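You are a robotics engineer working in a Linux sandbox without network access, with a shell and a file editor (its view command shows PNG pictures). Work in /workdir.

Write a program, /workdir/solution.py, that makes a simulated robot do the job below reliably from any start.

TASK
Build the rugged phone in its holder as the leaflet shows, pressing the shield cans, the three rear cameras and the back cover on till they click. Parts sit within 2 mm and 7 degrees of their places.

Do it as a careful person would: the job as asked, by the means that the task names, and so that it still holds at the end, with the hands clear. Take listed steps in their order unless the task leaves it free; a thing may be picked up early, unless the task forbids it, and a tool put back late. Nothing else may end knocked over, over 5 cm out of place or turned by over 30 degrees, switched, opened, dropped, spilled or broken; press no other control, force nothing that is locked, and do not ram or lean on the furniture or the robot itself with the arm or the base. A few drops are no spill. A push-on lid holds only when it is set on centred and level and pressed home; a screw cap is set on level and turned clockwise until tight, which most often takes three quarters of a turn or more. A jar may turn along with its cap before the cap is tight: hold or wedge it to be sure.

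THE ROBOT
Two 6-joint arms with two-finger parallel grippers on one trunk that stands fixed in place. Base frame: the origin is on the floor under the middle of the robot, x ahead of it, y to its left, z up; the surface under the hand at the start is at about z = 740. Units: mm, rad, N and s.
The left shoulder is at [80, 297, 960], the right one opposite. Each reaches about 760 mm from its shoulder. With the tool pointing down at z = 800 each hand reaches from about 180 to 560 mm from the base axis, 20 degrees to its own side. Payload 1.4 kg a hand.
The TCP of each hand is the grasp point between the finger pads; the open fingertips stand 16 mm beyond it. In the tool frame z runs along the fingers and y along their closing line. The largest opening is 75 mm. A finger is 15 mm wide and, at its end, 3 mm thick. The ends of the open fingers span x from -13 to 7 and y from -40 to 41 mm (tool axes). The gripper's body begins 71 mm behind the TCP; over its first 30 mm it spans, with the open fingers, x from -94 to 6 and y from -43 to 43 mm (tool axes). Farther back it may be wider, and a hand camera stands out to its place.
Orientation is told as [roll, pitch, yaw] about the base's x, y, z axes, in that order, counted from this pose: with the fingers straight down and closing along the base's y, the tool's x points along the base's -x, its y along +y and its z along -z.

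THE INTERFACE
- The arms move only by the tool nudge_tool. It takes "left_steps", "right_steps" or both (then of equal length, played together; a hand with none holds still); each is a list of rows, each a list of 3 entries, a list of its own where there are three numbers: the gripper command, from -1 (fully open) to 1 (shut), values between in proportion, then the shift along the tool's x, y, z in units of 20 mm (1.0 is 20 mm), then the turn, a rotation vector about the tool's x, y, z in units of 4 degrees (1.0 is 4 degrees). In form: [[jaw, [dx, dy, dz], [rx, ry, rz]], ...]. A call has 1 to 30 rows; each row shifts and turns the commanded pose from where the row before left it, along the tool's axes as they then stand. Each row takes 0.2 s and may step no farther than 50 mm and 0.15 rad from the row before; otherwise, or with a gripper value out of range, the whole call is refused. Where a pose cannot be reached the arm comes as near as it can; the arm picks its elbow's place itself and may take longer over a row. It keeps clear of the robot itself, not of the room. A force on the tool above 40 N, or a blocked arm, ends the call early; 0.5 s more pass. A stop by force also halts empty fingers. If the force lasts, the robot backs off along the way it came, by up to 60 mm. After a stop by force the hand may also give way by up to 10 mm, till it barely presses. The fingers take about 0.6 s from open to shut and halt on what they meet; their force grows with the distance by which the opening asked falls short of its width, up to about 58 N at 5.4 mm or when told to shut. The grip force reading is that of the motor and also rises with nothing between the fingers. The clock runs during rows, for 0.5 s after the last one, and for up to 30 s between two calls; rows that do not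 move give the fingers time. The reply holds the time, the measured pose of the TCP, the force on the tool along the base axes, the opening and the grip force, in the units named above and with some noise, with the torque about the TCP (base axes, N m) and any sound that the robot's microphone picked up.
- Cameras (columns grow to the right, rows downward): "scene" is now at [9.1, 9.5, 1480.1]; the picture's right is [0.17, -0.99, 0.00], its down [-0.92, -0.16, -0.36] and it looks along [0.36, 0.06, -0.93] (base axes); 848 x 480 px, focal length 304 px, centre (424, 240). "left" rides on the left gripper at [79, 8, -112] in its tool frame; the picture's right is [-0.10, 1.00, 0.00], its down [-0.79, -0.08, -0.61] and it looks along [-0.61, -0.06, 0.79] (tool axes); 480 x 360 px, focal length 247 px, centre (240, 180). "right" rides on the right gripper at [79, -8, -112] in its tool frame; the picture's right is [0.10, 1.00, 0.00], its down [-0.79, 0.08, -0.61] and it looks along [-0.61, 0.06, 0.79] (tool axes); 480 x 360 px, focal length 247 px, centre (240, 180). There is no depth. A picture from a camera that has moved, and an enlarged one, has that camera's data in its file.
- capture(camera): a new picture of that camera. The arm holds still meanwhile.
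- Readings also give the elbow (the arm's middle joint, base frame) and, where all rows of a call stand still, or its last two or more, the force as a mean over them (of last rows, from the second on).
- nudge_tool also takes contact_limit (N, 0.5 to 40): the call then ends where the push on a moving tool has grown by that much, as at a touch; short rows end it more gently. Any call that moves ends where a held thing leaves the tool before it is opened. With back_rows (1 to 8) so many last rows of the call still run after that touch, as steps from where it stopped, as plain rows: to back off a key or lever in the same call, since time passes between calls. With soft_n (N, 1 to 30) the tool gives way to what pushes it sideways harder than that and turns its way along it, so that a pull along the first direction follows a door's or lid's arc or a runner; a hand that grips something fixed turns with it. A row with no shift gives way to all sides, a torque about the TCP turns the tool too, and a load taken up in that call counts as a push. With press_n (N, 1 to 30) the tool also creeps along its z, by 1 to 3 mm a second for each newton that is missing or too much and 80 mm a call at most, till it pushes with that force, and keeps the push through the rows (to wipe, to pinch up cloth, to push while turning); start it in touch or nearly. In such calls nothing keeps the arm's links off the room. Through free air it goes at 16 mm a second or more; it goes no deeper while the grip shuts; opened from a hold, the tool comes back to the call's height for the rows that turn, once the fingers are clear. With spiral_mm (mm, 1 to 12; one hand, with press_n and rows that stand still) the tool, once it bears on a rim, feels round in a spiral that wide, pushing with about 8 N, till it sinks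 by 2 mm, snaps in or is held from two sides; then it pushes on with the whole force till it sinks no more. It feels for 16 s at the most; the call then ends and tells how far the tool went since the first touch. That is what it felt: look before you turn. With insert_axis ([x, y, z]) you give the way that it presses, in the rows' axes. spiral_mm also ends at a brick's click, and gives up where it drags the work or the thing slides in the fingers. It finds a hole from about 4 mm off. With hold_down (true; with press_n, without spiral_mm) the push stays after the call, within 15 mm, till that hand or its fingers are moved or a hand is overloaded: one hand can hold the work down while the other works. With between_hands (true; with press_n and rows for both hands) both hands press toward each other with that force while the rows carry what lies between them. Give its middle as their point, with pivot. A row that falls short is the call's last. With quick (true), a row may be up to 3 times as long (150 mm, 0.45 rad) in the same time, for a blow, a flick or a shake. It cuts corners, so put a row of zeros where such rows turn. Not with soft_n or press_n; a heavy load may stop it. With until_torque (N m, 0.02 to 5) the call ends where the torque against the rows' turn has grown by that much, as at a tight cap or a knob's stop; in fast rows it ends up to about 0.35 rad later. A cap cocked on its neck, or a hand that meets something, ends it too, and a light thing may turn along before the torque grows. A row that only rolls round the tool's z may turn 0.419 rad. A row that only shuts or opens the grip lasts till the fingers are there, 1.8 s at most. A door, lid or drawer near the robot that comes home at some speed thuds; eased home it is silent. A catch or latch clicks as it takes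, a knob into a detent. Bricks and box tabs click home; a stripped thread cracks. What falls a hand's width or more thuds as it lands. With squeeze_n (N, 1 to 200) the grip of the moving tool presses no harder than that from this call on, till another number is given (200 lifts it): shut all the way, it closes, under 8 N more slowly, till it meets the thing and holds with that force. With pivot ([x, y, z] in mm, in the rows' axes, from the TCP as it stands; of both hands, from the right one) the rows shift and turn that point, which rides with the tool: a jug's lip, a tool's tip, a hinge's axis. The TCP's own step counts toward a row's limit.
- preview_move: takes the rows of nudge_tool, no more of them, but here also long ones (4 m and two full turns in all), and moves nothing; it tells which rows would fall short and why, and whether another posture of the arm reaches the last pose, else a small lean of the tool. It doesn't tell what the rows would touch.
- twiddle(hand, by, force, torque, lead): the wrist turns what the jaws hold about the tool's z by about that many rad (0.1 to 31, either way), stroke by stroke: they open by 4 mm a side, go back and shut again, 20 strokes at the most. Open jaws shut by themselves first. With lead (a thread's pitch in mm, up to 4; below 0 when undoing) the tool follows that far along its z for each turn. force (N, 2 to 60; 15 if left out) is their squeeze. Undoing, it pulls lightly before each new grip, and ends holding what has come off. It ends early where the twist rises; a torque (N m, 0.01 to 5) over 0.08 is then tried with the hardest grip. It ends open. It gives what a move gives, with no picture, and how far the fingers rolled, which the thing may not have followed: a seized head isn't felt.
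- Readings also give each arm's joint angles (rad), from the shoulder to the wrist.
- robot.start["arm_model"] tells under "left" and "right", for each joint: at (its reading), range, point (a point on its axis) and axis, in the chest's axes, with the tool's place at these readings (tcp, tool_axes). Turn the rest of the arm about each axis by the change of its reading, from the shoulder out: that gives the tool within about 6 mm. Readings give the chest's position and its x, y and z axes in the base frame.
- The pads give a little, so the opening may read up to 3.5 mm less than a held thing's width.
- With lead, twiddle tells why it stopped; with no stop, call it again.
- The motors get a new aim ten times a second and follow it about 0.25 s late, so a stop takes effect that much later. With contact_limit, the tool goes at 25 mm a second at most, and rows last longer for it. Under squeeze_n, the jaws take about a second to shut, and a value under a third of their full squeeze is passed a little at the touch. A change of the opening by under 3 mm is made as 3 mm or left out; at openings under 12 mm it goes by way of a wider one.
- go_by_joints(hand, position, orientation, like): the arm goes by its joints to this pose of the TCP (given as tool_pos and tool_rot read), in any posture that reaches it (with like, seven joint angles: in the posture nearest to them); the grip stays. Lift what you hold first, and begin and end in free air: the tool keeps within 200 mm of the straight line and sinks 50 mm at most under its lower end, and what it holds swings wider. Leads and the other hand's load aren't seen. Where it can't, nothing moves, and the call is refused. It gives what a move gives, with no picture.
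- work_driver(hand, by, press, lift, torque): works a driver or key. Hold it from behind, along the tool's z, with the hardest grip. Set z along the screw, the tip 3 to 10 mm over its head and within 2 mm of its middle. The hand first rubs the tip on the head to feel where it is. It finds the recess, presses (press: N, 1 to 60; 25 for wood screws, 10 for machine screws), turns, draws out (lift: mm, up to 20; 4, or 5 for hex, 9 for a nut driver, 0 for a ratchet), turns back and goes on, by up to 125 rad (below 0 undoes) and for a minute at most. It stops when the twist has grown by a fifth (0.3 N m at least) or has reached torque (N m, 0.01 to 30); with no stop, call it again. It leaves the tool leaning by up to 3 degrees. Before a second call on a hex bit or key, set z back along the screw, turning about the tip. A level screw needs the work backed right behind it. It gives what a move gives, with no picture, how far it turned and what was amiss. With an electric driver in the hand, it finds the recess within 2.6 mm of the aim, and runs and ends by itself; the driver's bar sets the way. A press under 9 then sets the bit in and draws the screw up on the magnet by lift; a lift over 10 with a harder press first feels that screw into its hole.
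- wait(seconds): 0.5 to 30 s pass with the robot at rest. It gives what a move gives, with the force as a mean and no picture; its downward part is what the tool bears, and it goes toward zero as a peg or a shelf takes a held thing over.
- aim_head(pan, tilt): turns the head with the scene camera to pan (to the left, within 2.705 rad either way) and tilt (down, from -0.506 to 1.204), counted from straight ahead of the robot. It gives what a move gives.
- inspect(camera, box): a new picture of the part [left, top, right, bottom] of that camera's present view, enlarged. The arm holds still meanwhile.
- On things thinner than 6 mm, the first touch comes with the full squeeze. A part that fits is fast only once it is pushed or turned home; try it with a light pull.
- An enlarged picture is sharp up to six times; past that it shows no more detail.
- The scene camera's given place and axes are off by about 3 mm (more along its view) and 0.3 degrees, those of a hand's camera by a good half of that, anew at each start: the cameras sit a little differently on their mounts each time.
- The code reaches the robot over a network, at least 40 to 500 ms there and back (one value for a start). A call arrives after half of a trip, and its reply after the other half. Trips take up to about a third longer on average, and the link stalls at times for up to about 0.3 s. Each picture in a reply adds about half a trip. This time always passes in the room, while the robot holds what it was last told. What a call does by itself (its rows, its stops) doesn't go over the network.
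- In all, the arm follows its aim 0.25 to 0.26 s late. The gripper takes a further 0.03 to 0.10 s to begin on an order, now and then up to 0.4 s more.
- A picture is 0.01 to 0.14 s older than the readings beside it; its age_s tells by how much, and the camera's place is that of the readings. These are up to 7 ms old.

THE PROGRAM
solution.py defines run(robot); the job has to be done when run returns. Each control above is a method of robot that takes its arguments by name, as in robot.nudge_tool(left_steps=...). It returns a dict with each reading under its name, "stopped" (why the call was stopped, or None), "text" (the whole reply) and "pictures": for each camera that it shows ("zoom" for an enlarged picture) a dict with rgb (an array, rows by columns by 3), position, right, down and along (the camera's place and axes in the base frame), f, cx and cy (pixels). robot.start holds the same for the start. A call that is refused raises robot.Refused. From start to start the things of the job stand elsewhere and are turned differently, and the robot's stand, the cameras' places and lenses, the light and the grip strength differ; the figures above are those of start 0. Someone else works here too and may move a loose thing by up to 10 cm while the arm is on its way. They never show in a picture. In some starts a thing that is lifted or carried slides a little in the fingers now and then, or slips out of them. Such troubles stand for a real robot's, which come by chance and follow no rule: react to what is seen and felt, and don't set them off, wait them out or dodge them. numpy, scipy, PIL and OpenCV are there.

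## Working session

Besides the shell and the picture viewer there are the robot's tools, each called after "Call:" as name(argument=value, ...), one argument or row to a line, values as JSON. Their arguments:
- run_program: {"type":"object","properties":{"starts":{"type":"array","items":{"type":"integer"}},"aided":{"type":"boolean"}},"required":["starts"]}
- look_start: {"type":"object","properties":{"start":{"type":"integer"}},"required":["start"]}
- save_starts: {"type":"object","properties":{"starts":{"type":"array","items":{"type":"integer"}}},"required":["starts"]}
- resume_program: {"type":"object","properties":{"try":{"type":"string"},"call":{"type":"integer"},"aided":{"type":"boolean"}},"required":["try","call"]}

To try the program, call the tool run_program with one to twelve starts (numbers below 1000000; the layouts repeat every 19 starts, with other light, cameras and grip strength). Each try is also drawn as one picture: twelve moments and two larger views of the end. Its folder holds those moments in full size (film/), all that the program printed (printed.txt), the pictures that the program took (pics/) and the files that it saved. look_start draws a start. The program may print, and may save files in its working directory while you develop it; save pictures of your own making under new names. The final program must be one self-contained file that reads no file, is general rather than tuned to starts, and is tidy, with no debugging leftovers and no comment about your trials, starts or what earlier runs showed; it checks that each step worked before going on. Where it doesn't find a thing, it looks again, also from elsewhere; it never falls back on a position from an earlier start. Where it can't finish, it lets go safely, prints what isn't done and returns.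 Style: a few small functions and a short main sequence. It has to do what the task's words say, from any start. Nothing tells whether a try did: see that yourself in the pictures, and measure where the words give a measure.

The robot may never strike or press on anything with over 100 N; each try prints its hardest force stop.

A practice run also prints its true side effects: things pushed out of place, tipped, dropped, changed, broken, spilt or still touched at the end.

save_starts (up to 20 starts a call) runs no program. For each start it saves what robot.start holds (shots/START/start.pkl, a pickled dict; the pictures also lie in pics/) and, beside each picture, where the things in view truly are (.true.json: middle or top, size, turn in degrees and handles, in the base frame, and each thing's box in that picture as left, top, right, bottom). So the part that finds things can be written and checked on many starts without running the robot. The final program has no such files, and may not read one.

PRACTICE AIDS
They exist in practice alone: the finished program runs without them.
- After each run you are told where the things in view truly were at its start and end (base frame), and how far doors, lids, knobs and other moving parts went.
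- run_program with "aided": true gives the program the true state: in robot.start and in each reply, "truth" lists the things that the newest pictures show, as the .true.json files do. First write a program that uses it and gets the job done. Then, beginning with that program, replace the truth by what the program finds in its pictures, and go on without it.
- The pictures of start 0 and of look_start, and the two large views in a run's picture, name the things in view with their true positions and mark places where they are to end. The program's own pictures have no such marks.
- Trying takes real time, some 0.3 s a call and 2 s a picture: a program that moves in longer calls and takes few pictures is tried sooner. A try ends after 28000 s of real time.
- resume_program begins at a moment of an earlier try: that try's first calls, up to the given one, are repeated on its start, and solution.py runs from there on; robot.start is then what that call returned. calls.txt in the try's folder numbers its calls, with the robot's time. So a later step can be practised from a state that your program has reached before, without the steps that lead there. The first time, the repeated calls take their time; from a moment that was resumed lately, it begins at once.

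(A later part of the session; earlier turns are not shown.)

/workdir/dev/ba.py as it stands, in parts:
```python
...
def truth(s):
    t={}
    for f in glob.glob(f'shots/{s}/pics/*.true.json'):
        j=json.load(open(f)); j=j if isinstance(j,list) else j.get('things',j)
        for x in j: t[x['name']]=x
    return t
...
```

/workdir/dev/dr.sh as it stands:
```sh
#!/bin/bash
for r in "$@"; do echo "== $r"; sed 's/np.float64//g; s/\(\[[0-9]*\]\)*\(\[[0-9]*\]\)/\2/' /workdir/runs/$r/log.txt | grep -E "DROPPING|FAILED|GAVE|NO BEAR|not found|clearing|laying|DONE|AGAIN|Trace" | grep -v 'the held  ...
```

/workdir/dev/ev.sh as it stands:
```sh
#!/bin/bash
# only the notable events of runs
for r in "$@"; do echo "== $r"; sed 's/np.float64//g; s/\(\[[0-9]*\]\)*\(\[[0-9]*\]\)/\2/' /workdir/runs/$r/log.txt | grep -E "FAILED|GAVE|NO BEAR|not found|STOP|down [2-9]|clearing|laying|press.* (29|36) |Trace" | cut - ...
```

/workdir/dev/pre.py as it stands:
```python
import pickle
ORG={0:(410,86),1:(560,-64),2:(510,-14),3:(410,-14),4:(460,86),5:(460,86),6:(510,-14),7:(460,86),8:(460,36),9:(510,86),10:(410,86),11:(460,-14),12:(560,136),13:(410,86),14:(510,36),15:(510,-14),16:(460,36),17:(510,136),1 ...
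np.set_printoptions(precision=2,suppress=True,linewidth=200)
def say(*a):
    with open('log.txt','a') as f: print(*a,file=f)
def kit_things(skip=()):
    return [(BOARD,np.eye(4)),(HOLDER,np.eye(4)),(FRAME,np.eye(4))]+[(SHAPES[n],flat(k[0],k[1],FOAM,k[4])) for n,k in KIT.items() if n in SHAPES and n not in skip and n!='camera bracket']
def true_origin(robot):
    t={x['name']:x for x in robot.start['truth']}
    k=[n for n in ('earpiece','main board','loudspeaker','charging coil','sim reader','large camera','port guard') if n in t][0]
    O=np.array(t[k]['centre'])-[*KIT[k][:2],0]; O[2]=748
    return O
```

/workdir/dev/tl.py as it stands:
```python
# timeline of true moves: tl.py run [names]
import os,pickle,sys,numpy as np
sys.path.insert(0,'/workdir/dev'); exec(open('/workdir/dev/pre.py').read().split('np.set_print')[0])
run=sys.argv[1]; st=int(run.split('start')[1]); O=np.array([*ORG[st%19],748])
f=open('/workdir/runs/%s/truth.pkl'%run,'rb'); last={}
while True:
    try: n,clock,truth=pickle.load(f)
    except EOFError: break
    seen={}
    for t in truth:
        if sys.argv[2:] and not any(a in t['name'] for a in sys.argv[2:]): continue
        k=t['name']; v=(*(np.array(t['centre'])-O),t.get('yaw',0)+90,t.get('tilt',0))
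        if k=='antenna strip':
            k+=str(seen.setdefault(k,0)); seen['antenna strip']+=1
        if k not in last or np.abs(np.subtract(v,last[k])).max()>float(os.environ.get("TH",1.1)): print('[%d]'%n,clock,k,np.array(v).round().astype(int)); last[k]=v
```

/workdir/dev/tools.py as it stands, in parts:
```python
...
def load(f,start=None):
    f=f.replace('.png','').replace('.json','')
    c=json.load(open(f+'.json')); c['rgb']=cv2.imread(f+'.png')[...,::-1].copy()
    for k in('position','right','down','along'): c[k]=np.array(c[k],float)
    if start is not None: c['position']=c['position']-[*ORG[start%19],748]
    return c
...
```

```bash
cd /workdir; N=14 dev/ev.sh 059_start{76,78,79,80,81,82,83,84,85,86,88,96}
```

```text
== 059_start76
FAILED back cover the back cover lies amiss [('left', 75.0), ('right', 37.2)] False
      8 FAILED back cover the fingers missed the back cover [('left', 71.2), ('right', 37.2)] True
GAVE UP the back cover does not go in
== 059_start78
      2   not found: this is not the camera bracket
  down 2 rim 1.5 1.7 [0.67 0.59] [-0.4   0.86  0.52] [-0.2  0.1  0. ] F [-3.2  1.1  0.4]  width 13.8
  down 2 rim 1.4 2.3 [0.6  0.36] [ 0.43 -0.79  1.91] [-0.3  0.1  0. ] F [-0.2 -0.1  2.2]  width 13.0
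== 059_start79
  down 2 rim 8.7 1.7 [0.71 0.57] [-0.1   0.57  2.96] [ 0.2 -0.   0.2] F [-1.4  1.4  2.1]  width 71.4
  down 3 rim 8.7 1.7 [0.72 0.58] [0.06 0.73 3.  ] [-0.  -0.   0.1] F [-0.7 -0.6  3. ]  width 71.4
FAILED camera bracket the camera bracket does not seat [('left', 71.4), ('right', 75.0)] True
  laying aside camera bracket 10.577767779938618 [-140. -100.    0.]
FAILED port guard the port guard lies amiss [('left', 47.0), ('right', 62.4)] False
== 059_start80
  press left 29 True [ 3.  -1.8  1.3]
== 059_start81
  not found: this is not the camera bracket
  not found: the robot's body is in the way
== 059_start82
STOP stopped in row 3 (right hand): the held thing left the tool; the commanded pose is now the measured one [-3.3 -1.3 -0.6] 0.0 
FAILED charge port board stopped in row 3 (right hand): the held thing left the tool; the commanded pose is now the measured one [
      4   not found: this is not the charge port board
  not found: nothing here looks like the charge port board
      4   not found: this is not the charge port board
      4 FAILED charge port board no grip suits the charge port board [('left', 74.9), ('right', 74.9)] False
     10   not found: this is not the charge port board
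GAVE UP the charge port board is not to be found
== 059_start83
  not found: this is not the camera bracket
  not found: nothing here looks like the camera bracket
== 059_start84
FAILED short shield can the short shield can lies amiss [('left', 22.0), ('right', 75.1)] False
  down 2 rim 2.6 2.3 [0.79 0.6 ] [0.08 0.61 2.35] [0.2 0.1 0.1] F [ 0.9 -0.6  3. ]  width 15.9
FAILED large camera the large camera does not seat [('left', 15.9), ('right', 75.1)] True
  laying aside large camera 1.8552875695732842 [-100. -100.    0.]
  down 2 rim 8.7 1.7 [0.82 0.76] [ 0.43 -0.15  0.96] [-0.1  0.3  0.2] F [-5.8  2.  -0.7]  width 33.9
== 059_start85
FAILED headphone socket the fingers missed the headphone socket [('left', 5.8), ('right', 74.9)] True
  laying aside headphone socket 0.42138486754680127 [ 60. 180.   0.]
     10   not found: this is not the headphone socket
GAVE UP the headphone socket is not to be found
== 059_start86
  down 2 rim 3.0 1.7 [0.65 0.56] [ 0.4  -1.68  4.23] [-0.2 -0.4  0. ] F [-0.4  0.1  2. ]  width 40.7
  down 3 rim 3.0 1.7 [0.67 0.57] [ 0.69 -1.28  4.33] [-0.1 -0.5 -0. ] F [-0.6  0.2  3.1]  width 40.7
  down 4 rim 3.0 1.7 [0.65 0.6 ] [0.11 0.26 2.03] [-0.3  0.1  0.1] F [-2.4  1.1  1.5]  width 40.7
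  down 5 rim 3.0 1.7 [0.62 0.57] [0.49 0.3  1.98] [-0.   0.1 -0.1] F [-1.9  1.4  2.4]  width 40.7
FAILED charging coil the charging coil does not seat [('left', 40.7), ('right', 66.1)] True
  laying aside charging coil 3.8010877292439194 [-160.  240.    0.]
  down 2 rim 3.0 1.7 [0.79 0.68] [ 0.42 -0.07  1.91] [-0.3  0.1 -0.3] F [-1.1  0.6  1.9]  width 40.3
FAILED charging coil the charging coil does not seat [('left', 40.3), ('right', 66.1)] True
  laying aside charging coil 3.538000571102228 [-160.  280.    0.]
  press left 29 False [ 2.2 -1.3  1. ]
  press left 36 False [-0.5 -1.3  0.2]
FAILED back cover the fingers missed the back cover [('left', 71.3), ('right', 66.1)] True
  not found: this is not the back cover
NO BEARINGS 0.3861003861003861
== 059_start88
  press left 29 True [-1.9  1.1  0. ]
FAILED port guard the port guard is not where it was [('left', 35.5), ('right', 26.1)] False
  not found: this is not the port guard
== 059_start96
      2   not found: nothing here looks like the camera bracket
  down 2 rim 1.5 2.4 [0.7  0.62] [ 1.44 -2.71  1.34] [-0.4 -0.3 -0.2] F [-1.   0.6 -0.4]  width 10.9
  down 3 rim 1.5 2.4 [0.61 0.53] [ 1.83 -1.45  0.35] [-0.2 -0.4  0. ] F [-5.   2.6  0.6]  width 10.9
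  down 4 rim 1.5 2.4 [0.69 0.6 ] [ 0.31 -0.88  1.33] [-0.   0.  -0.1] F [-5.6  4.1 -0.6]  width 10.9
STOP stopped in row 2 (right hand): the held thing left the tool; the commanded pose is now the measured one [-1.2 -2.2 -0.5] 0.0 
FAILED short shield can stopped in row 2 (right hand): the held thing left the tool; the commanded pose is now the measured one [(
FAILED large camera the large camera is not where it was [('left', 38.8), ('right', 0.0)] False
FAILED medium camera the medium camera lies amiss [('left', 19.0), ('right', 0.0)] False
  down 2 rim 8.0 1.7 [0.74 0.66] [0.72 0.82 8.2 ] [ 0.8 -0.3  0.1] F [ 1.8 -1.2  4.3]  width 45.6
  down 3 rim 8.0 1.7 [0.75 0.65] [1.01 2.21 8.97] [ 0.8 -0.2  0.2] F [-5.  -1.6  2.7]  width 45.6
  down 4 rim 8.0 1.7 [0.73 0.64] [0.28 0.6  0.44] [0.1 0.1 0.1] F [-4.6 -0.3  0.6]  width 45.6
STOP stopped in row 12 (right hand): the arm was blocked (hand on something outside); the commanded pose is now the measured one [
  press right 29 True [-0.3  0.   0.3]
```

```bash
cd /workdir; f() { sed 's/np.float64//g; s/\(\[[0-9]*\]\)*\(\[[0-9]*\]\)/\2/' runs/$1/log.txt; }; f 059_start76 | awk '/^DONE charging coil/{p=1} p' | grep -v "settle" | head -40 | cut -c1-170; python3 dev/tl.py 059_start76 cover guard bracket coil | tail -12
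```

```text
DONE charging coil 1168
    body left 90 [-200.68   55.34   13.35] 84 10
    body left 90 [-200.81   54.1    14.04] 84 15
    body left 90 [-200.93   52.92   14.71] 84 20
    body left 90 [-202.78   35.01   14.74] 84 20
    body left 90 [-200.94   52.79   15.35] 84 25
    body left 90 [-202.8    34.88   15.39] 84 25
    body left 90 [-200.91   53.11   15.97] 84 30
    body left 90 [-202.76   35.21   16.01] 84 30
    body left 90 [-204.62   17.3    16.05] 84 30
    body left 90 [-200.42   57.81   13.67] -96 20
    body left 90 [-202.28   39.9    13.71] -96 20
    body left 90 [-202.22   40.52   13.29] -96 15
    body left 90 [-200.46   57.48   14.07] -96 25
    body left 90 [-202.31   39.57   14.11] -96 25
    body left 90 [-200.36   58.42   13.25] -96 15
    body left 90 [-202.34   39.28   14.5 ] -96 30
    body left 90 [-204.13   22.     13.75] -96 20
    body left 90 [-200.49   57.18   14.46] -96 30
    body left 90 [-204.17   21.67   14.15] -96 25
    body left 90 [-204.2    21.37   14.54] -96 30
    body left 90 [-202.37   39.01   14.87] -96 35
    body left 90 [-200.51   56.92   14.83] -96 35
    body left 90 [-204.22   21.11   14.91] -96 35
    body left 90 [-202.34   39.28   15.23] -96 40
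    body left 90 [-200.49   57.18   15.2 ] -96 40
    body left 90 [-204.2    21.38   15.27] -96 40
    body right 90 [-203.35   41.22   13.71] 174 20
    body right 90 [-202.73   41.16   13.29] 174 15
back cover right 90 5 cost 5.51 [(22.0), 12] ('via', array([-120.,    0.,    0.]), (0.0)) clock 1143.4
[82]    see [0.9  0.87] 0.77 [ 2.69  0.75 -0.  ] [-0.   0.1 -0. ]
[83]    see [0.92 0.89] 0.87 [ 0.05 -0.23  0.  ] [-0.1  0.1  0. ]
[84]    see [0.91 0.88] 0.88 [ 0.24 -0.13  0.  ] [-0.1  0.1 -0. ]
  gripped 24.1 of 25.5 in hand [-0.83 -0.15  0.46] [ 0.3   0.06 -0.02]
  down 0 rim 0.0 2.3 [0.78 0.79] [ 1.46  0.27 -0.75] [0.2 0.1 0. ] F [2.5 2.7 1.4]  width 24.1
  released [0. 0. 0.] [ 0.11 -0.2  -0.1 ] -0.3
[85]    see [0.78 0.63] 0.74 [ 0.59 -1.11 -0.13] [-1.  -0.6  0.3]
  left [ 2.05 -0.85 -0.13] [-1.  -0.6  0.3]
AGAIN back cover [-117.95    2.15  -15.53] [-1.  -0.6  0.3]
back cover left 0 0 cost 3.74 [(5.0), (5.0)]  clock 1297.8
[0] None camera bracket [-194  197    3   70    0]
[0] None port guard [-127 -315   11    0    0]
[0] None charging coil [-122 -170   10    0    0]
[49] None camera bracket [ 2 45 41  1  1]
[49] None camera bracket [-1 47 22  1  0]
[67] None port guard [  1 -75  39   0   1]
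[67] None port guard [ -1 -75  22   0   0]
[80] None charging coil [  2 -10  38   0   1]
[80] None charging coil [ -1 -10  26   0   1]
[95] None port guard [  0 -73  22   0   0]
```

```bash
cd /workdir; cat > dev/lg.sh <<'EOF'
#!/bin/bash
# lg.sh RUN 'from regex' [lines] : the log from there on, without settle lines
sed 's/np.float64//g; s/\(\[[0-9]*\]\)*\(\[[0-9]*\]\)/\2/' /workdir/runs/$1/log.txt | awk -v r="$2" '$0~r{p=1} p' | grep -vE "${X:-settle|    body}" | head -${3:-30} | tr -s ' ' | cut -c1-${W:-160}
EOF
chmod +x dev/lg.sh; X='    body' dev/lg.sh 059_start76 '^back cover left 0 0' 44; python3 - <<'EOF'
import pickle
f=open('/workdir/runs/059_start76/truth.pkl','rb'); last=None
while True:
    try: n,c,T=pickle.load(f)
    except EOFError: break
    for t in T:
        if 'cover' in t['name'] and n>80:
            v=([round(a-b,1) for a,b in zip(t['centre'],(410,86,748))],t.get('yaw'),t.get('tilt'))
            if v!=last: print(n,v)
            last=v
EOF
```

```text
back cover left 0 0 cost 3.74 [(5.0), (5.0)] clock 1297.8
[86] see [0.71 0.73] 0.91 [-0.45 0.65 -0.01] [ 0.4 0.4 -0.5]
 settle 0 [ 0.5 -1.38 12.93]
 settle 1 [ 0.03 0.35 -0.19]
[87] see [0.84 0.9 ] 0.9 [-0.17 -0.05 -0.01] [0.2 0.3 0.1]
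 settle 0 [-0.18 0.4 -0.27]
 gripped 68.2 of 70.0 in hand [-0.27 0.13 0.07] [ 0.51 0.24 -0.22]
 settle 0 [-0.1 -0.54 6.36]
 settle 1 [0.43 0.1 0.57]
 down 0 rim 12.2 2.3 [0.96 0.98] [-0.17 0.31 1.48] [-0.7 0.1 0. ] F [-3.1 1.8 -0.2] width 71.2
 released [0. 0. 0.] [ 0.31 0.09 -0. ] 0.0
[88] see [0.97 0.97] 0.91 [ 0.05 2.48 -0.14] [-0.9 1. -0.1]
 left [-0.12 2.79 1.06] [-0.9 1. -0. ]
FAILED back cover the back cover lies amiss [('left', 75.0), ('right', 37.2)] False
[93] examined back cover [0.94 0.2 0.56 0.23] [-0. -0.19 16.13] 0.1 lean 1.1 evidence 0.57 ground [15.4 27.56]
AGAIN back cover [-0. 2.81 0.73] [-0.8 0.7 0.1]
back cover left 0 5 cost 3.22 [(5.0), (5.0)] clock 1415.7
[94] see [0.97 0.98] 0.98 [-0.05 0.09 -0.01] [ 0. 0. -0.1]
 settle 0 [ 1.45 -0.4 14.03]
 settle 1 [-1.12 0.03 -0.34]
[95] see [0.96 0.97] 0.99 [ 0.07 -0.09 0. ] [-0.1 -0.1 0.1]
 settle 0 [-1.12 0.03 -0.32]
 gripped 71.2 of 70.0 in hand [0.81 0.15 0.13] [-0.13 -0.15 0.07]
FAILED back cover the fingers missed the back cover [('left', 71.2), ('right', 37.2)] True
 released [0. 0. 0.] [ 0.43 -0.04 0.1 ] 0.0
[100] examined back cover [0.94 0.19 0.56 0.25] [ 0.11 0.58 15.99] 0.1 lean 1.0 evidence 0.57 ground [15.4 27.56]
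AGAIN back cover [0.11 3.58 0.59] [-0.8 0.6 0.1]
back cover left 0 5 cost 3.22 [(5.0), (5.0)] clock 1451.2
[101] see [0.97 0.98] 0.97 [-0.03 0.07 -0.01] [ 0. 0.1 -0. ]
 settle 0 [-0. -0.05 13.95]
 settle 1 [-0.62 0.09 -0.44]
[102] see [0.97 0.98] 0.99 [-0.01 -0.01 -0.01] [0. 0. 0.]
 settle 0 [-0.49 0.11 -0.37]
 gripped 71.2 of 70.0 in hand [0.09 0.33 0.19] [ 0.21 -0.1 0.1 ]
FAILED back cover the fingers missed the back cover [('left', 71.2), ('right', 37.2)] True
 released [0. 0. 0.] [0. 0. 0.] 0.0
[107] examined back cover [0.94 0.2 0.56 0.25] [ 0.01 0.66 16.1 ] 0.0 lean 1.0 evidence 0.57 ground [15.4 27.56]
AGAIN back cover [0.01 3.66 0.7 ] [-0.8 0.7 0. ]
back cover left 0 5 cost 3.22 [(5.0), (5.0)] clock 1486.3
[108] see [0.97 0.98] 0.97 [-0.04 0.12 -0.01] [ 0. 0.1 -0.1]
 settle 0 [-0.77 0.44 14.1 ]
 settle 1 [-0.13 0.27 -0.21]
[109] see [0.97 0.98] 1.0 [ 0.01 0.08 -0.01] [ 0.1 -0.1 0. ]
 settle 0 [-0.3 -0.09 -0.38]
```

```bash
cd /workdir; dev/lg.sh 059_start86 '^back cover (left|right) (0|180) ' 48; grep -h -A12 -E "^back cover (left|right) (0|180) " runs/05[569]*/log.txt | sed 's/\[[0-9]*\]//g' | grep -E "^  (left|down)" | grep -v "rim [0-9]\.[0-9]" | head -0; for r in runs/05[569]*; do sed 's/\[[0-9]*\]//g; s/np.float64//g' $r/log.txt | awk -v r=${r#runs/} '/^back cover (left|right) (0|180) /&&!/via/{p++; g=$3" "$4" "$5} p==1&&/gripped/{w=$2} p==1&&/  down/{d=$0; sub(/^[^]]*\] /,"",d); sub(/\].*/,"]",d)} p==1&&/^  left/{print r,g,w,d,$0; exit}'; done | tr -s ' '
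```

```text
back cover left 0 -5 cost 4.77 [(5.0), (5.0)] clock 1412.0
[94] see [0.89 0.91] 0.94 [-0.13 1.26 -0.02] [0. 0.2 0. ]
[95] see [0.8 0.81] 0.93 [ 0.03 0.21 -0.02] [0. 0.1 0.1]
 gripped 68.5 of 70.0 in hand [-1.1 0.57 0.02] [0.06 0.26 0.02]
 down 0 rim 12.1 2.3 [0.88 0.9 ] [-0.8 -0.56 0.74] [-0.4 0.3 0.2] F [ 2.2 -0.8 -0.4] width 71.3
 released [0. 0. 0.] [ 0.09 -0.13 -0.4 ] 0.0
[96] see [0.89 0.9 ] 0.9 [ 1.07 1.1 -0.29] [0.2 0.9 0.3]
 left [0.26 0.54 0.91] [0.2 0.9 0.5]
 on [ 0.45 -0.6 1.1 ] 
 press left 15 False [-0.8 1.1 1.2]
 on [ 0.55 -0.29 0.76] 
 press left 22 False [ 0.3 -0.4 1.6]
 on [0.69 0.15 1.04] 
 press left 29 False [ 2.2 -1.3 1. ]
 on [-0.19 0.38 1.22] 
 press left 36 False [-0.5 -1.3 0.2]
AGAIN back cover [0.26 0.54 0.91] [0.2 0.9 0.5]
back cover left 0 5 cost 3.22 [(5.0), (5.0)] clock 1526.0
[97] see [0.95 0.95] 0.96 [-0.08 -0.62 -0.01] [-0.1 -0. -0.3]
[98] see [0.97 0.98] 0.99 [-0.01 0.07 -0.01] [ 0.1 -0.1 0. ]
 gripped 71.3 of 70.0 in hand [-0.17 0.2 -0.64] [ 0.05 -0.13 -0.07]
FAILED back cover the fingers missed the back cover [('left', 71.3), ('right', 66.1)] True
 released [0. 0. 0.] [ 0.68 -0.47 0.18] 0.0
[103] examined back cover [0.9 0.02 0.87 0.47] [20.96 4.07 -9.19] -5.4 lean 9.1 evidence 0.69 ground [11.55 27.48]
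 not found: this is not the back cover
NO BEARINGS 0.3861003861003861
 not found: the hand camera finds no bearings
[104] search back cover [ 0 -90 0] 0.638 [12.31 10.77 0. ] 0
[109] examined back cover [1. 0.16 1. 0.51] [ 28.81 0.28 -18.22] -5.9 lean 9.9 evidence 0.62 ground [11.55 27.51]
 not found: this is not the back cover
[110] search back cover [ 0 90 0] 0.785 [10.77 -4.62 0. ] 0
[115] examined back cover [0.93 0.16 0.61 0.27] [ 0.24 -2.5 16.18] 0.3 lean 0.6 evidence 0.67 ground [15.4 27.48]
 on [-0.13 0.45 1.57] 
 press left 15 False [-1.3 0.8 1.9]
 on [ 0.62 -0.33 1.29] 
 press left 22 False [-1.4 1. 0.7]
 on [-0.35 -1.31 1.2 ] 
 press left 29 False [-2.1 1.4 -0.4]
 on [-0.34 -0.15 1.12] 
 press left 36 False [-0.1 1.4 -0.9]
AGAIN back cover [0.24 0.5 0.78] [0.2 0.6 0.3]
back cover left 0 5 cost 3.22 [(5.0), (5.0)] clock 1747.8
[116] see [0.95 0.93] 0.98 [-0.1 -0.29 -0.02] [-0.1 0.1 -0.1]
[117] see [0.98 0.98] 1.0 [-0.02 -0.08 -0.01] [ 0. -0. -0.]
 gripped 71.3 of 70.0 in hand [-0.17 0.25 -0.09] [ 0.1 -0.02 -0.08]
FAILED back cover the fingers missed the back cover [('left', 71.3), ('right', 75.0)] True
 released [0. 0. 0.] [ 0.82 -0.56 -0.52] 0.0
[122] examined back cover [1. 0.47 1. 0.06] [ 26.9 -4.71 -15.83] 6.4 lean 10.2 evidence 0.63 ground [11.55 27.49]
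055_start33 left 0 15 67.9 [-0.09 -0.49 1.44] left [-0.02 0.44 0.93] [ 0.2 0.4 -0.3]
055_start40 right 0 15 67.5 [-0.4 -0.99 2.19] left [ 0.25 -0.31 0.89] [ 0. 0.3 -0.1]
055_start48 left 0 -5 67.8 [-0.21 -0.23 1. ] left [-0.46 0.66 0.95] [0.2 0.9 0.2]
055_start50 left 0 15 67.3 [-0.39 -0.24 1.68] left [-0.22 0.08 1.02] [ 0.2 0.5 -0.1]
055_start51 left 0 -5 68.1 [-0.31 -0.55 1.87] left [-0.45 0.43 0.9 ] [0.3 0.7 0.1]
055_start57 left 0 0 68.3 [-0.14 -0.41 0.91] left [-0.24 0.6 0.85] [-0.1 0.7 0.1]
055_start60 right 0 25 67.9 [ 0.55 -0.45 1.26] left [1.02 0.12 0.88] [0.1 0.3 0.2]
056_start61 left 0 5 67.6 [-0.21 -1.03 1.23] left [-0.31 -0.21 1.03] [-0.1 0.7 -0. ]
056_start62 left 0 0 67.8 [ 0.22 -0.62 0.67] left [0.19 0.18 0.92] [-0. 0.6 0.1]
056_start63 right 0 15 67.3 [ 0.52 -0.54 1.2 ] left [-0.1 0.08 0.94] [-0.1 0.2 -0.1]
056_start64 left 0 5 67.5 [ 0.01 -0.89 1.49] left [-0.1 -0.27 0.93] [0.1 0.6 0. ]
056_start65 left 0 5 67.7 [ 0.03 -0.1 1.16] left [-0.4 0.73 1.04] [0.2 0.7 0. ]
056_start66 left 0 5 67.7 [-0.17 -0.35 1.27] left [-0.32 0.32 1.1 ] [0.2 0.9 0.2]
056_start68 left 0 10 67.8 [ 0.29 -0.52 1.69] left [-0.19 0.26 1.05] [0.1 0.5 0.1]
056_start72 right 0 15 67.3 [-0.1 -0.77 1.36] left [ 0.27 -0.06 0.87] [-0.1 0.2 0.1]
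056_start73 left 0 5 68.2 [ 0.13 -0.55 1.13] left [0.29 0.25 0.98] [0.2 0.8 0. ]
056_start77 right 0 20 67.3 [ 0.98 -0.98 0.97] left [ 0.39 -0.61 0.86] [-0.1 0.2 0.2]
059_start76 left 0 0 68.2 [-0.17 0.31 1.48] left [-0.12 2.79 1.06] [-0.9 1. -0. ]
059_start78 right 0 15 67.9 [-0.68 -1.28 0.91] left [-0.18 -0.3 0.95] [0. 0.2 0.1]
059_start79 right 0 25 67.8 [-0.04 -1.05 1.16] left [ 0.58 -0.24 0.84] [0.1 0.4 0. ]
059_start80 left 0 5 68.0 [-0.82 -0.38 1.09] left [-0.47 0.12 0.99] [0.1 0.7 0. ]
059_start81 left 0 0 68.2 [-0.19 -0.44 0.8 ] left [-0.21 0.46 0.96] [-0.1 0.6 0. ]
059_start83 left 0 5 68.0 [-0.07 -0.69 2.1 ] left [-0.37 -0.02 0.98] [ 0.2 0.7 -0.1]
059_start84 left 0 5 67.6 [-0.38 -0.34 1.91] left [-0.51 0.21 1.03] [ 0.1 0.8 -0.1]
059_start86 left 0 -5 68.5 [-0.8 -0.56 0.74] left [0.26 0.54 0.91] [0.2 0.9 0.5]
059_start88 left 0 15 67.5 [ 0.41 -0.32 1.05] left [0.08 0.51 0.89] [ 0.1 0.2 -0.4]
059_start96 right 0 20 67.0 [-0.35 -0.41 1.3 ] left [-0.13 -0.14 0.97] [0.1 0.5 0.3]
```

```bash
cd /workdir; dev/lg.sh 059_start86 '^.122. ' 40; python3 dev/tl.py 059_start86 coil guard battery antenna | tail -16; grep -h "  press" runs/05[569]*/log.txt | grep -c . ; for r in runs/05[569]*; do sed 's/\[[0-9]*\]//g; s/np.float64//g' $r/log.txt | awk -v r=${r#runs/} '/^DONE charging/{p=1} p&&/^  on /{z=$0; sub(/\].*/,"",z); n=split(z,a," "); s=s" z"a[n]} p&&/^  press/{s=s" "$3 substr($4,1,1)} END{if(s)print r,s}'; done
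```

```text
[122] examined back cover [1. 0.47 1. 0.06] [ 26.9 -4.71 -15.83] 6.4 lean 10.2 evidence 0.63 ground [11.55 27.49]
 not found: this is not the back cover
NO BEARINGS 0.38503507404520654
 not found: the hand camera finds no bearings
[123] search back cover [ 0 -90 0] 0.622 [12.31 10.77 0. ] 0
[128] examined back cover [0.94 0.16 0.61 0.26] [ 0.33 -2.29 16.03] 0.3 lean 0.6 evidence 0.67 ground [15.4 27.48]
 on [ 0.51 -1.35 1.15] 
 press left 15 False [-1.5 1.1 0.2]
 on [ 0.7 -0.44 1.21] 
 press left 22 False [-4.6 3.3 0.6]
 on [ 0.72 -0.84 1.12] 
 press left 29 False [-1.7 1.3 1. ]
 on [ 0.43 -0.52 0.8 ] 
 press left 36 False [-2. 1.8 0.5]
AGAIN back cover [0.33 0.71 0.63] [0.1 0.6 0.3]
back cover left 0 5 cost 3.22 [(5.0), (5.0)] clock 1927.7
[129] see [0.94 0.94] 0.98 [-0.29 -0.48 -0.01] [-0.1 0.1 -0.2]
[130] see [0.99 0.99] 1.0 [ 0.02 0.15 -0. ] [ 0. -0.1 -0.2]
[131] see [0.98 0.98] 1.0 [ 0.07 0.22 -0.01] [-0. 0. 0.2]
 gripped 71.3 of 70.0 in hand [ 0.16 0.36 -0.14] [-0.05 -0.04 0.19]
FAILED back cover the fingers missed the back cover [('left', 71.3), ('right', 75.0)] True
 released [0. 0. 0.] [ 0.64 -0.43 0.08] 0.0
[136] examined back cover [0.92 0. 0.7 0.46] [19.17 4.71 -8.14] -4.9 lean 11.4 evidence 0.7 ground [11.55 27.51]
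 not found: this is not the back cover
NO BEARINGS 0.38098918083462135
 not found: the hand camera finds no bearings
[137] search back cover [ 0 -90 0] 0.629 [13.08 10.77 0. ] 0
[142] examined back cover [0.93 0.17 0.62 0.25] [ 0.36 -2.31 16.03] 0.5 lean 0.6 evidence 0.66 ground [15.4 27.48]
 on [-0.48 0.35 1.34] 
 press left 15 False [-1.2 2.4 -0.3]
 on [ 0.27 -0.06 0.93] 
 press left 22 False [-2.8 0.7 0.1]
 on [0.22 0.01 1.35] 
 press left 29 False [-2. 1.1 0.5]
 on [ 0.4 -0.1 1.25] 
 press left 36 True [ 1.3 -1. 0.8]
DONE back cover 2094
[69] None antenna strip1 [-33 -34  19   0   0]
[73] None flat battery [ -2 -12  34   0   1]
[73] None flat battery [ -1 -11  21   0   1]
[76] None charging coil [-2 -8 35  0  1]
[76] None charging coil [  1 -13  29   0   1]
[76] None charging coil [  0 -11  27   0   2]
[76] None charging coil [  0 -13  29   0   1]
[76] None charging coil [  0 -11  27   0   2]
[76] None charging coil [-156  240   11   15    1]
[76] None charging coil [-159  240    3   15    1]
[84] None charging coil [  0 -11  36   0   1]
[84] None charging coil [  0 -10  27   0   2]
[84] None charging coil [-160  277    9  241    1]
[84] None charging coil [-159  279    3  241    0]
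[92] None charging coil [  2 -10  36   0   1]
[92] None charging coil [  1 -11  27   0   1]
220
055_start33  z1.76 15F z1.73 22T
055_start40  z1. 15F z0.88 22T
055_start48  z1.13 15F z1.2 22F z1.38 z1.26 29T
055_start50  z1.83 15F z1.41 22T
055_start51  z1.14 15F z1.25 22F z0.77 29T
055_start57  z1.15 15F z1.45 22F z1.27 29T
055_start60  z1.34 15F z0.45 22T
056_start61  z1.72 15F z1.15 22T
056_start62  z1.2 15F z1.28 22F z0.65 29T
056_start63  z1.47 15F z1.64 22F z1.27 29T
056_start64  z1.14 15F z0.88 22F z0.82 29T
056_start65  z1.18 15F z0.36 22T
056_start66  z1.09 15F z0.83 22T
056_start68  z1.56 15F z0.56 22T
056_start72  z1.59 15F z0.64 22F z0.05 29T
056_start73  z1.6 15F z1.1 22F z0.96 29T
056_start75  z0.77 15F z0.61 z0.98 22T
056_start77  z1.14 15F z1.62 22T
059_start78  z0.9 15T
059_start79  z1.67 15F z1.1 22T
059_start80  z1.77 15F z1.73 22F z1.37 29T
059_start81  z1.11 15T
059_start83  z1.49 15F z0.99 22T
059_start84  z1.13 15F z1.08 22T
059_start86  z1.1 15F z0.76 22F z1.04 29F z1.22 36F z1.57 15F z1.29 22F z1.2 29F z1.12 36F z1.15 15F z1.21 22F z1.12 29F z0.8 36F z1.34 15F z0.93 22F z1.35 29F z1.25 36T
059_start88  z1.41 15F z1.18 22T
059_start96  z1.34 15F z1.21 22F z0.67 29T
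```

```bash
cd /workdir && wc -l src/*.py && cat src/g_job.py
```

```text
    8 src/a_head.py
  146 src/b_model.py
   44 src/c_geom.py
  313 src/d_vision.py
  363 src/e_arm.py
  162 src/f_plan.py
  365 src/g_job.py
 1401 total


# ---------------------------------------------------------------- finding

# How far a part may be from where it is expected, along and about its axes.
RESTING, SIZED, LEFT, LOOSE = (3, 3, 0.05, 0.3, 0.3, 8), (3, 3, 1.5, 0.3, 0.3, 8), (1, 1, 0.2, 2, 2, 3), (6, 6, 6, 12, 12, 8)
STATIONS = [np.array([x, y, 0]) for x in (-150, 0) for y in (-260, -90, 90, 260)]


class Bench:
    """The arms, what lies where in the mat frame, and the grip on the part that is in a hand."""

    def __init__(self, robot):
        self.robot, self.arms = robot, [Arm(robot, side) for side in ('left', 'right')]
        self.grip = self.just_found = None
        self.where = {name: kit_place(name) for name in KIT}

    def things(self, *skip):
        return [(solids, np.eye(4)) for solids in (BOARD, HOLDER, FRAME)] + [(SHAPES[name], T) for name, T in self.where.items() if name not in skip]

    def goal(self, name):
        place, base = PARTS[name][:2]
        return (self.where[base] if base else np.eye(4)) @ pose(place)

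    def in_place(self, name):
        off = inv(self.goal(name)) @ self.where[name]
        return np.hypot(*off[:2, 3]) < 1.8 and -2.5 < off[2, 3] < 1.9 + (name in CLICKS) and lean_of(off) < 6 and abs(yaw_of(off)) < 6

    def take(self, arm):
        """Gets the other arm out of the way of one that is to work over the mat."""
        for other in self.arms:
            if other is not arm:
                other.park()


def find_mat(bench):
    """Finds the mat with the scene camera, before or after the arms make way, or else with a hand's, and tells the arms where it is."""
    whole, found = BOARD + HOLDER + FRAME, []
    for camera, lean, needed in (('scene', 0.1, 0.55), ('scene', 0.1, 0.35), ('left', 4, 0.35), ('right', 4, 0.35)):
        picture = bench.robot.capture(camera=camera)['pictures'][camera]
        view = View(picture, camera_pose(picture))
        guess = search(whole, view, [], (480, 0, 748), 420, 0.3, 3)[1]
        found += [locate(whole, guess @ flat(0, 0, 0, yaw), [view], [], (10, 10, 1, lean, lean, 2), 10) for yaw in (0, 180)]
        mat, share = max(found, key=lambda match: match[1])
        say('mat', camera, mat[:3, 3], round(yaw_of(mat), 2), np.array([match[1] for match in found]))
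        for arm in bench.arms:
            arm.park()
        if share > needed:
            for arm in bench.arms:
                arm.errors[9:] = *mat[:3, 3], yaw_of(mat)
            return
    raise Failed('the mat is not in sight')


def lookout(arm):
    """A pose high over the mat on an arm's own side."""
    return best_hand([arm], (-60, 130 if arm.side == 'left' else -130, 90), (0, 0, 0))[1]


def take_bearings(bench, arm):
    bench.take(arm)
    arm.go(lookout(arm))
    arm.look(bench.things())
    say('first look', arm.side, np.array(arm.share), arm.errors)


def calibrate(bench, arm):
    """Corrects the mount of an arm's camera by how it shows the fingertips over bare mat, at spot after spot till two agree."""
    bench.take(arm)
    start, eyes = lookout(arm), []
    hand = pose((0, 0, 36), start[:3, :3])
    eye, tips = carry(hand, arm.mount[:3, 3]), carry(hand, FINGERTIPS)
    behind = np.vstack([eye + (tip - eye) * eye[2] / (eye[2] - tip[2]) + patch((34, 30), 8) for tip in tips])
    hands = [pose(spot) @ hand for spot in SPOTS if bare(bench.things(), spot + behind)]
    costs = strain(arm, hands) + [np.linalg.norm((hand - start)[:3, 3]) / 100 for hand in hands]
    for k in np.argsort(costs)[:24:3]:
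        with suppress(Failed):
            arm.go(hands[k])
            arm.look(bench.things())
            eye = arm.find_eye()
            eyes += [eye] * (eye is not None)
        if any(np.linalg.norm(other - eyes[-1]) < 0.6 for other in eyes[:-1]):
            break
    if not eyes:
        raise Failed('the fingertips are not clear in the pictures')
    arm.mount = pose(np.median(eyes, 0), arm.mount[:3, :3])
    arm.cov[:6, :6] += np.eye(6) * 0.01 ** 2
    arm.look(bench.things())


def look_at(bench, arm, name, T):
    """A wide and an enlarged view of a part that is expected at a pose."""
    size = extent(name)
    return arm.look(bench.things(name), [(SHAPES[name], T)], (carry(T, (0, 0, size[2] / 2)), max(70, 1.4 * size.max())))


def go_over(bench, point, spot):
    """Takes an open hand to where a point lies at a spot of the hand's frame, and gives its arm."""
    arm, hand = best_hand(bench.arms, point, spot)
    bench.take(arm)
    arm.jaw = 75
    arm.go(hand)
    return arm


def survey(bench, name, point):
    """Looks down round a point from high up, and gives the pose of the best match for a part."""
    view = go_over(bench, point, (35, 0, -210)).look(bench.things(), close=(point, 380))[1]
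    score, T = search(SHAPES[name], view, bench.things(), point, 160, 1.3, 6)
    say('  search', name, point, round(score, 3), T[:3, 3], round(yaw_of(T)))
    if score < 0.16:
        raise Lost('nothing here looks like the ' + name)
    ray = T[:3, 3] - view.T[:3, 3]
    return pose(ray / ray[2] * max(heights(bench.things(), T[None, :3, 3])[0], 0)) @ T


def resting(name, T, things):
    """The pose in which a part would lie on the things, level or leaning, over the place of a given pose."""
    points = patch(extent(name)[:2] - 2, 4)
    ground = heights(things, carry(flat(*T[:2, 3], 0, yaw_of(T)), points))
    a, b, z = linprog((0, 0, 1), -(points + (0, 0, 1)), -ground, bounds=[(-0.6, 0.6), (-0.6, 0.6), (None, None)]).x
    return flat(*T[:2, 3], z, yaw_of(T)) @ pose(rotation=turn('xy', *np.degrees(np.arctan((b, -a)))))


def identify(name, guess, last, views, others):
    """The pose of a loose part near a guess, by wide and enlarged views in turn: of those that look alike, the one nearest to its last."""
    solids, close = SHAPES[name], views[1::2]
    starts = [guess @ pose(rotation=turn('xy', *lean)) for lean in ((0, 0), (20, 0), (-20, 0), (0, 9), (0, -9))]
    starts += [resting(name, guess @ flat(0, 0, 0, yaw), others) for yaw in (0, -20, 20)]
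    found = [locate(solids, guess, close, others, LEFT)] + [locate(solids, T @ flat(0, 0, 0, yaw), close, others, LOOSE, 15) for T in starts for yaw in (0, 180)]
    T = max(found, key=lambda match: match[1] + evidence(solids, match[0], close, others))[0]
    found = [locate(solids, T @ flat(0, 0, 0, yaw), views, others, LOOSE) for yaw in range(0, 360, 90)]
    T, share = max(found, key=lambda match: match[1] - abs(yaw_of(inv(last) @ match[0])) / 3000)
    ground = heights(others, carry(T, patch(extent(name)[:2] - 2, 4)))
    say('   examined', name, np.array([t[1] for t in found]), T[:3, 3], round(yaw_of(T), 1), 'lean', round(lean_of(T), 1), 'evidence', round(evidence(solids, T, close, others), 2), 'ground', np.percentile(ground, (20, 100)))
    needed = 0.5 if np.linalg.norm((T - last)[:3, 3]) < 5 else 0.7
    if evidence(solids, T, close, others) < max(0, needed - share) or share < 0.32 or T[2, 3] < np.percentile(ground, 20) - 2.5:
        raise Lost('this is not the ' + name)
    if lean_of(T) < 3 + 40 / extent(name).max() and abs(T[2, 3] - ground.max()) < 1.5:
        T, share = locate(solids, flat(*T[:2, 3], ground.max(), yaw_of(T)), views, others, RESTING)
        say('   level', round(share, 2), T[:3, 3], round(yaw_of(T), 1))
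    return T


def find(bench, name, last, likely=False):
    """Searches for a part till it has been seen closely from two sides: at its last place if that is likely, round it, then all over the mat."""
    bench.where.pop(name, None)
    near = last[:3, 3] * (1, 1, 0)
    for point in [None] * likely + sorted([near, *STATIONS], key=lambda point: np.linalg.norm(point - near)):
        try:
            guess = last if point is None else survey(bench, name, point)
            views = join(look_at(bench, go_over(bench, guess[:3, 3], (-10, 40 * s, -55)), name, guess) for s in SIDES)
            bench.where[name] = identify(name, guess, last, views, bench.things())
            bench.just_found = name
            return
        except Failed as why:
            say('  not found:', why)
    raise Failed('the %s is not to be found' % name)


def see(bench, arm, name, spread):
    """Looks at a part where it was last known to be. Tells whether it is there, and notes just where."""
    solids, T, others = SHAPES[name], bench.where[name], bench.things(name)
    views = look_at(bench, arm, name, T)
    near, far = (locate(solids, T, views, others, spread, reach) for reach in (0, 5))
    found, share = far if far[1] > max(near[1] + 0.12, 0.45) else near
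    say('    see', np.array(arm.share), round(near[1], 2), brief(inv(T) @ near[0]), *(('|', round(far[1], 2), brief(inv(T) @ far[0])) if far[1] > near[1] + 0.05 else ()), *(('ev', round(evidence(solids, found, views[1:], others), 2)) if share < 0.45 else ()))
    there = share > 0.45 or evidence(solids, found, views[1:], others) > 0.4
    bench.where[name] = found if there else T
    return there


# ---------------------------------------------------------------- handling

def pick(bench, grip):
    """Takes a part into the hand."""
    arm, name = grip.arm, grip.name
    bench.take(arm)
    arm.jaw = opening = min(grip.width + grip.gaps[0], 75)
    arm.go(above(bench.where[name] @ grip.hand, 14))
    sure, bench.just_found = bench.just_found == name, None
    for attempt in range(8):
        if not (see(bench, arm, name, SIZED if name in FLAT else RESTING) or attempt or sure):
            raise Lost('the %s is not where it was' % name)
        target, leeway = bench.where[name] @ grip.hand, 1 + attempt / 7
        if arm.settle(target, np.array([1.2, 2, 0.45]) * leeway, 3):
            # The joints may creep while the fingers shut.
            arm.grip(0, squeeze_n=30)
            if abs(arm.miss(target)[2]) < leeway:
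                break
            say('  crept', arm.miss(target))
            arm.grip(opening)
    else:
        raise Failed('the fingers do not get round the ' + name)
    bench.grip = grip
    # The fingers have centred the part between them, and squared it unless it is round.
    off = step_of(inv(grip.axes) @ grip.hand @ inv(arm.pose()) @ bench.where[name] @ grip.axes)
    grip.held = inv(grip.hand) @ grip.axes @ step_pose(off * (1, 0, 1, 1, 1, name in ROUND)) @ inv(grip.axes)
    say('  gripped', round(arm.width, 2), 'of', grip.width, 'in hand', off[:3], np.degrees(off[3:]))
    if not -3.5 < arm.width - grip.width < 1:
        raise Lost('the fingers missed the ' + name)


def see_held(bench, grip):
    """Checks that the part is still in the hand, and gives its pose by a fresh look."""
    arm = grip.arm
    if arm.width < grip.width - 3.5:
        raise Lost('the %s has slipped out' % grip.name)
    look_at(bench, arm, grip.name, arm.pose() @ grip.held)
    return arm.pose() @ grip.held


def put(bench, grip, goal):
    """Carries the held part to a goal and lowers it there, anew till it has gone all the way down."""
    arm, name, target, refusals = grip.arm, grip.name, goal @ inv(grip.held), 0
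    rim = max(heights(bench.things(name), carry(goal, patch(extent(name)[:2] + 4, 1.5))).max() - goal[2, 3], 0)
    seated = max(overlap(bench.things(name), target, grip.width, 0) + 1, 2.3 if name in CLICKS else 1.7)
    level, slant, hover = CARRY + max(grip.axes[2, 3] - 3, 0), SLANTS.get(name, 0), rim + max(3.5, rim / 2)
    arm.go(above(target, hover + 4.5), level)
    see_held(bench, grip)
    for attempt in range(12):
        arm.settle(arm.over(target, hover, slant), (0.8, 0.8, 1.5) if rim > 5 else (1.2, 1.2, 1.5))
        arm.bear(above(target, 0.5), 4, slant)
        off = inv(goal) @ see_held(bench, grip)
        aside = np.abs(off[:2, 3]).max()
        say('  down', attempt, 'rim', round(rim, 1), round(seated, 1), np.array(arm.share), brief(off), 'F', arm.force, 'snapped' * arm.snapped, 'width', arm.width)
        if arm.snapped or goal[2, 3] <= FOAM or -2.5 < off[2, 3] < seated and aside < 1.4:
            return
        refusals += aside < 1
        if refusals == 3:
            break
    raise Failed('the %s does not seat' % name)


def release(bench):
    """Lets go of the held part and lifts the hand off it."""
    grip, bench.grip = bench.grip, None
    arm = grip.arm
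    bench.where[grip.name] = arm.pose() @ grip.held
    a = arm.pose()
    arm.grip(min(max(grip.width, arm.width) + grip.gaps[1], 75))
    say('  released', (a @ grip.held - bench.where[grip.name])[:3, 3], (arm.pose() - a)[:3, 3], round(arm.width - arm.jaw, 1))
    arm.lift(14)


def lay_aside(bench):
    """After a mishap: lets go of what a hand still holds, on a free place if it can, and else right under the hand."""
    grip = bench.grip
    arm, name, things = grip.arm, grip.name, bench.things(grip.name)
    T, last = arm.pose() @ grip.held, bench.where[name]
    with suppress(Failed):
        if arm.width > 2.5 and (abs(T[2, 3] - last[2, 3]) > 3 or np.linalg.norm((T - last)[:2, 3]) > 8):
            cost, _, place = stopover(bench.arms, name, [grip], T[:3, 3], bench.goal(name), things)
            say('  laying aside', name, cost, place is not None and place[:3, 3])
            if cost < np.inf:
                put(bench, grip, place)
    T = arm.pose() @ grip.held
    fall = min(heights(things, carry(T, patch(extent(name)[:2] - 4, 2))).max() - T[2, 3], 0)
    with suppress(Failed):
        if arm.width > 2.5:
            arm.bear(above(arm.pose(), fall), 2)
    with suppress(Failed):
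        release(bench)
    bench.where[name] = above(T, fall)


def move(bench, name, aside=False):
    """Takes a part to its goal, or one leg toward it. After a mishap it finds the part again instead."""
    grip = None
    try:
        grip, place = plan(bench.arms, name, bench.where[name], bench.goal(name), bench.things(name), aside)
        say(name, grip.arm.side, grip.yaw, grip.tilt, 'cost', round(grip.cost, 2), grip.gaps, '' if place[2, 3] > FOAM else ('via', place[:3, 3], yaw_of(place)), 'clock', grip.arm.reply['clock'])
        pick(bench, grip)
        put(bench, grip, place)
        release(bench)
        # Let go, a part sinks to its seat; one that has yet to click stays a little above it.
        T, fitted = bench.where[name], place[2, 3] > FOAM
        bench.where[name] = flat(*T[:2, 3], place[2, 3] + 1.2 * (fitted and name in CLICKS and not grip.arm.snapped), yaw_of(T))
        if not see(bench, grip.arm, name, LEFT) or fitted and not bench.in_place(name):
            say('  left', brief(inv(place) @ bench.where[name]))
            raise Lost('the %s lies amiss' % name)
        say('  left', brief(inv(place) @ bench.where[name]))
    except Failed as why:
        say('FAILED', name, why, [(arm.side, arm.width) for arm in bench.arms], bench.grip is not None)
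        if grip and not isinstance(why, Lost):
            grip.arm.setbacks[name, grip.yaw] += 1
        if bench.grip:
            lay_aside(bench)
        find(bench, name, bench.where[name], likely=True)


def press(bench, name):
    """Presses on a part with the shut fingers, harder each time, till it clicks. Tells whether it is home."""
    arm, hand = best_hand(bench.arms, carry(bench.where[name], (0, 0, extent(name)[2])), (-5, 0, 0), TILTS[TILTS > 0])
    bench.take(arm)
    arm.jaw = 0
    arm.go(above(hand, 10))
    forces, rests = [15, 22, 29, 36], []
    for _ in range(8):
        look_at(bench, arm, name, bench.where[name])
        arm.settle(arm.over(hand, 4), (1.5, 1.5, 1.5), 3)
        arm.bear(hand, 3)
        miss = arm.miss(hand) + (0, 0, (bench.where[name] - bench.goal(name))[2, 3])
        say('  on', miss, 'snapped' * arm.snapped)
        if np.hypot(*miss[:2]) < 2 and not arm.snapped:
            rests.append(miss[2])
            arm.push(forces.pop(0))
        arm.lift(10)
        if arm.snapped or not forces:
            break
    # A part that lies as deep as its seat and takes the hardest push has clicked unheard.
    return arm.snapped or not forces and np.mean(rests) < 0.7


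# ---------------------------------------------------------------- the job

def uncover(bench, name):
    """Lays aside on the mat whatever leans on a part."""
    for other in 3 * list(bench.where):
        T = bench.where[other]
        if other != name and lean_of(T) > 3 and (heights([(SHAPES[name], bench.where[name])], carry(T, patch(extent(other)[:2] + 4, 3))) > 0).any():
            say('clearing', other)
            move(bench, other, aside=True)


def fit_part(bench, name):
    """Puts one part in its place in the phone, and clicks it in if it is of that kind."""
    uncover(bench, name)
    for arm in bench.arms:
        arm.snapped = False
    for _ in range(10):
        move(bench, name)
        if name not in CLICKS and bench.in_place(name):
            return
        with suppress(Failed):
            if name in CLICKS and (any(arm.snapped for arm in bench.arms) or bench.in_place(name) and press(bench, name)):
                bench.where[name] = bench.goal(name)
                return
        say('AGAIN', name, brief(inv(bench.goal(name)) @ bench.where[name]))
    raise Failed('the %s does not go in' % name)


def run(robot):
    bench, todo = Bench(robot), list(PARTS)
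    try:
        find_mat(bench)
        bracket = bench.where.pop('camera bracket')
        for arm in bench.arms:
            take_bearings(bench, arm)
        find(bench, 'back cover', pose(2 * MAT_MIDDLE))
        find(bench, 'camera bracket', bracket)
        for arm in bench.arms[::-1]:
            calibrate(bench, arm)
        while todo:
            fit_part(bench, todo[0])
            say('DONE', todo[0], round(time.time() - T0))
            todo.pop(0)
    except (Failed, robot.Refused) as why:
        print('Stopped because %s. Not fitted: %s.' % (why, ', '.join(todo)))
        say('GAVE UP', why)
        if bench.grip:
            lay_aside(bench)
    for arm in bench.arms:
        with suppress(Failed):
            arm.park()
```

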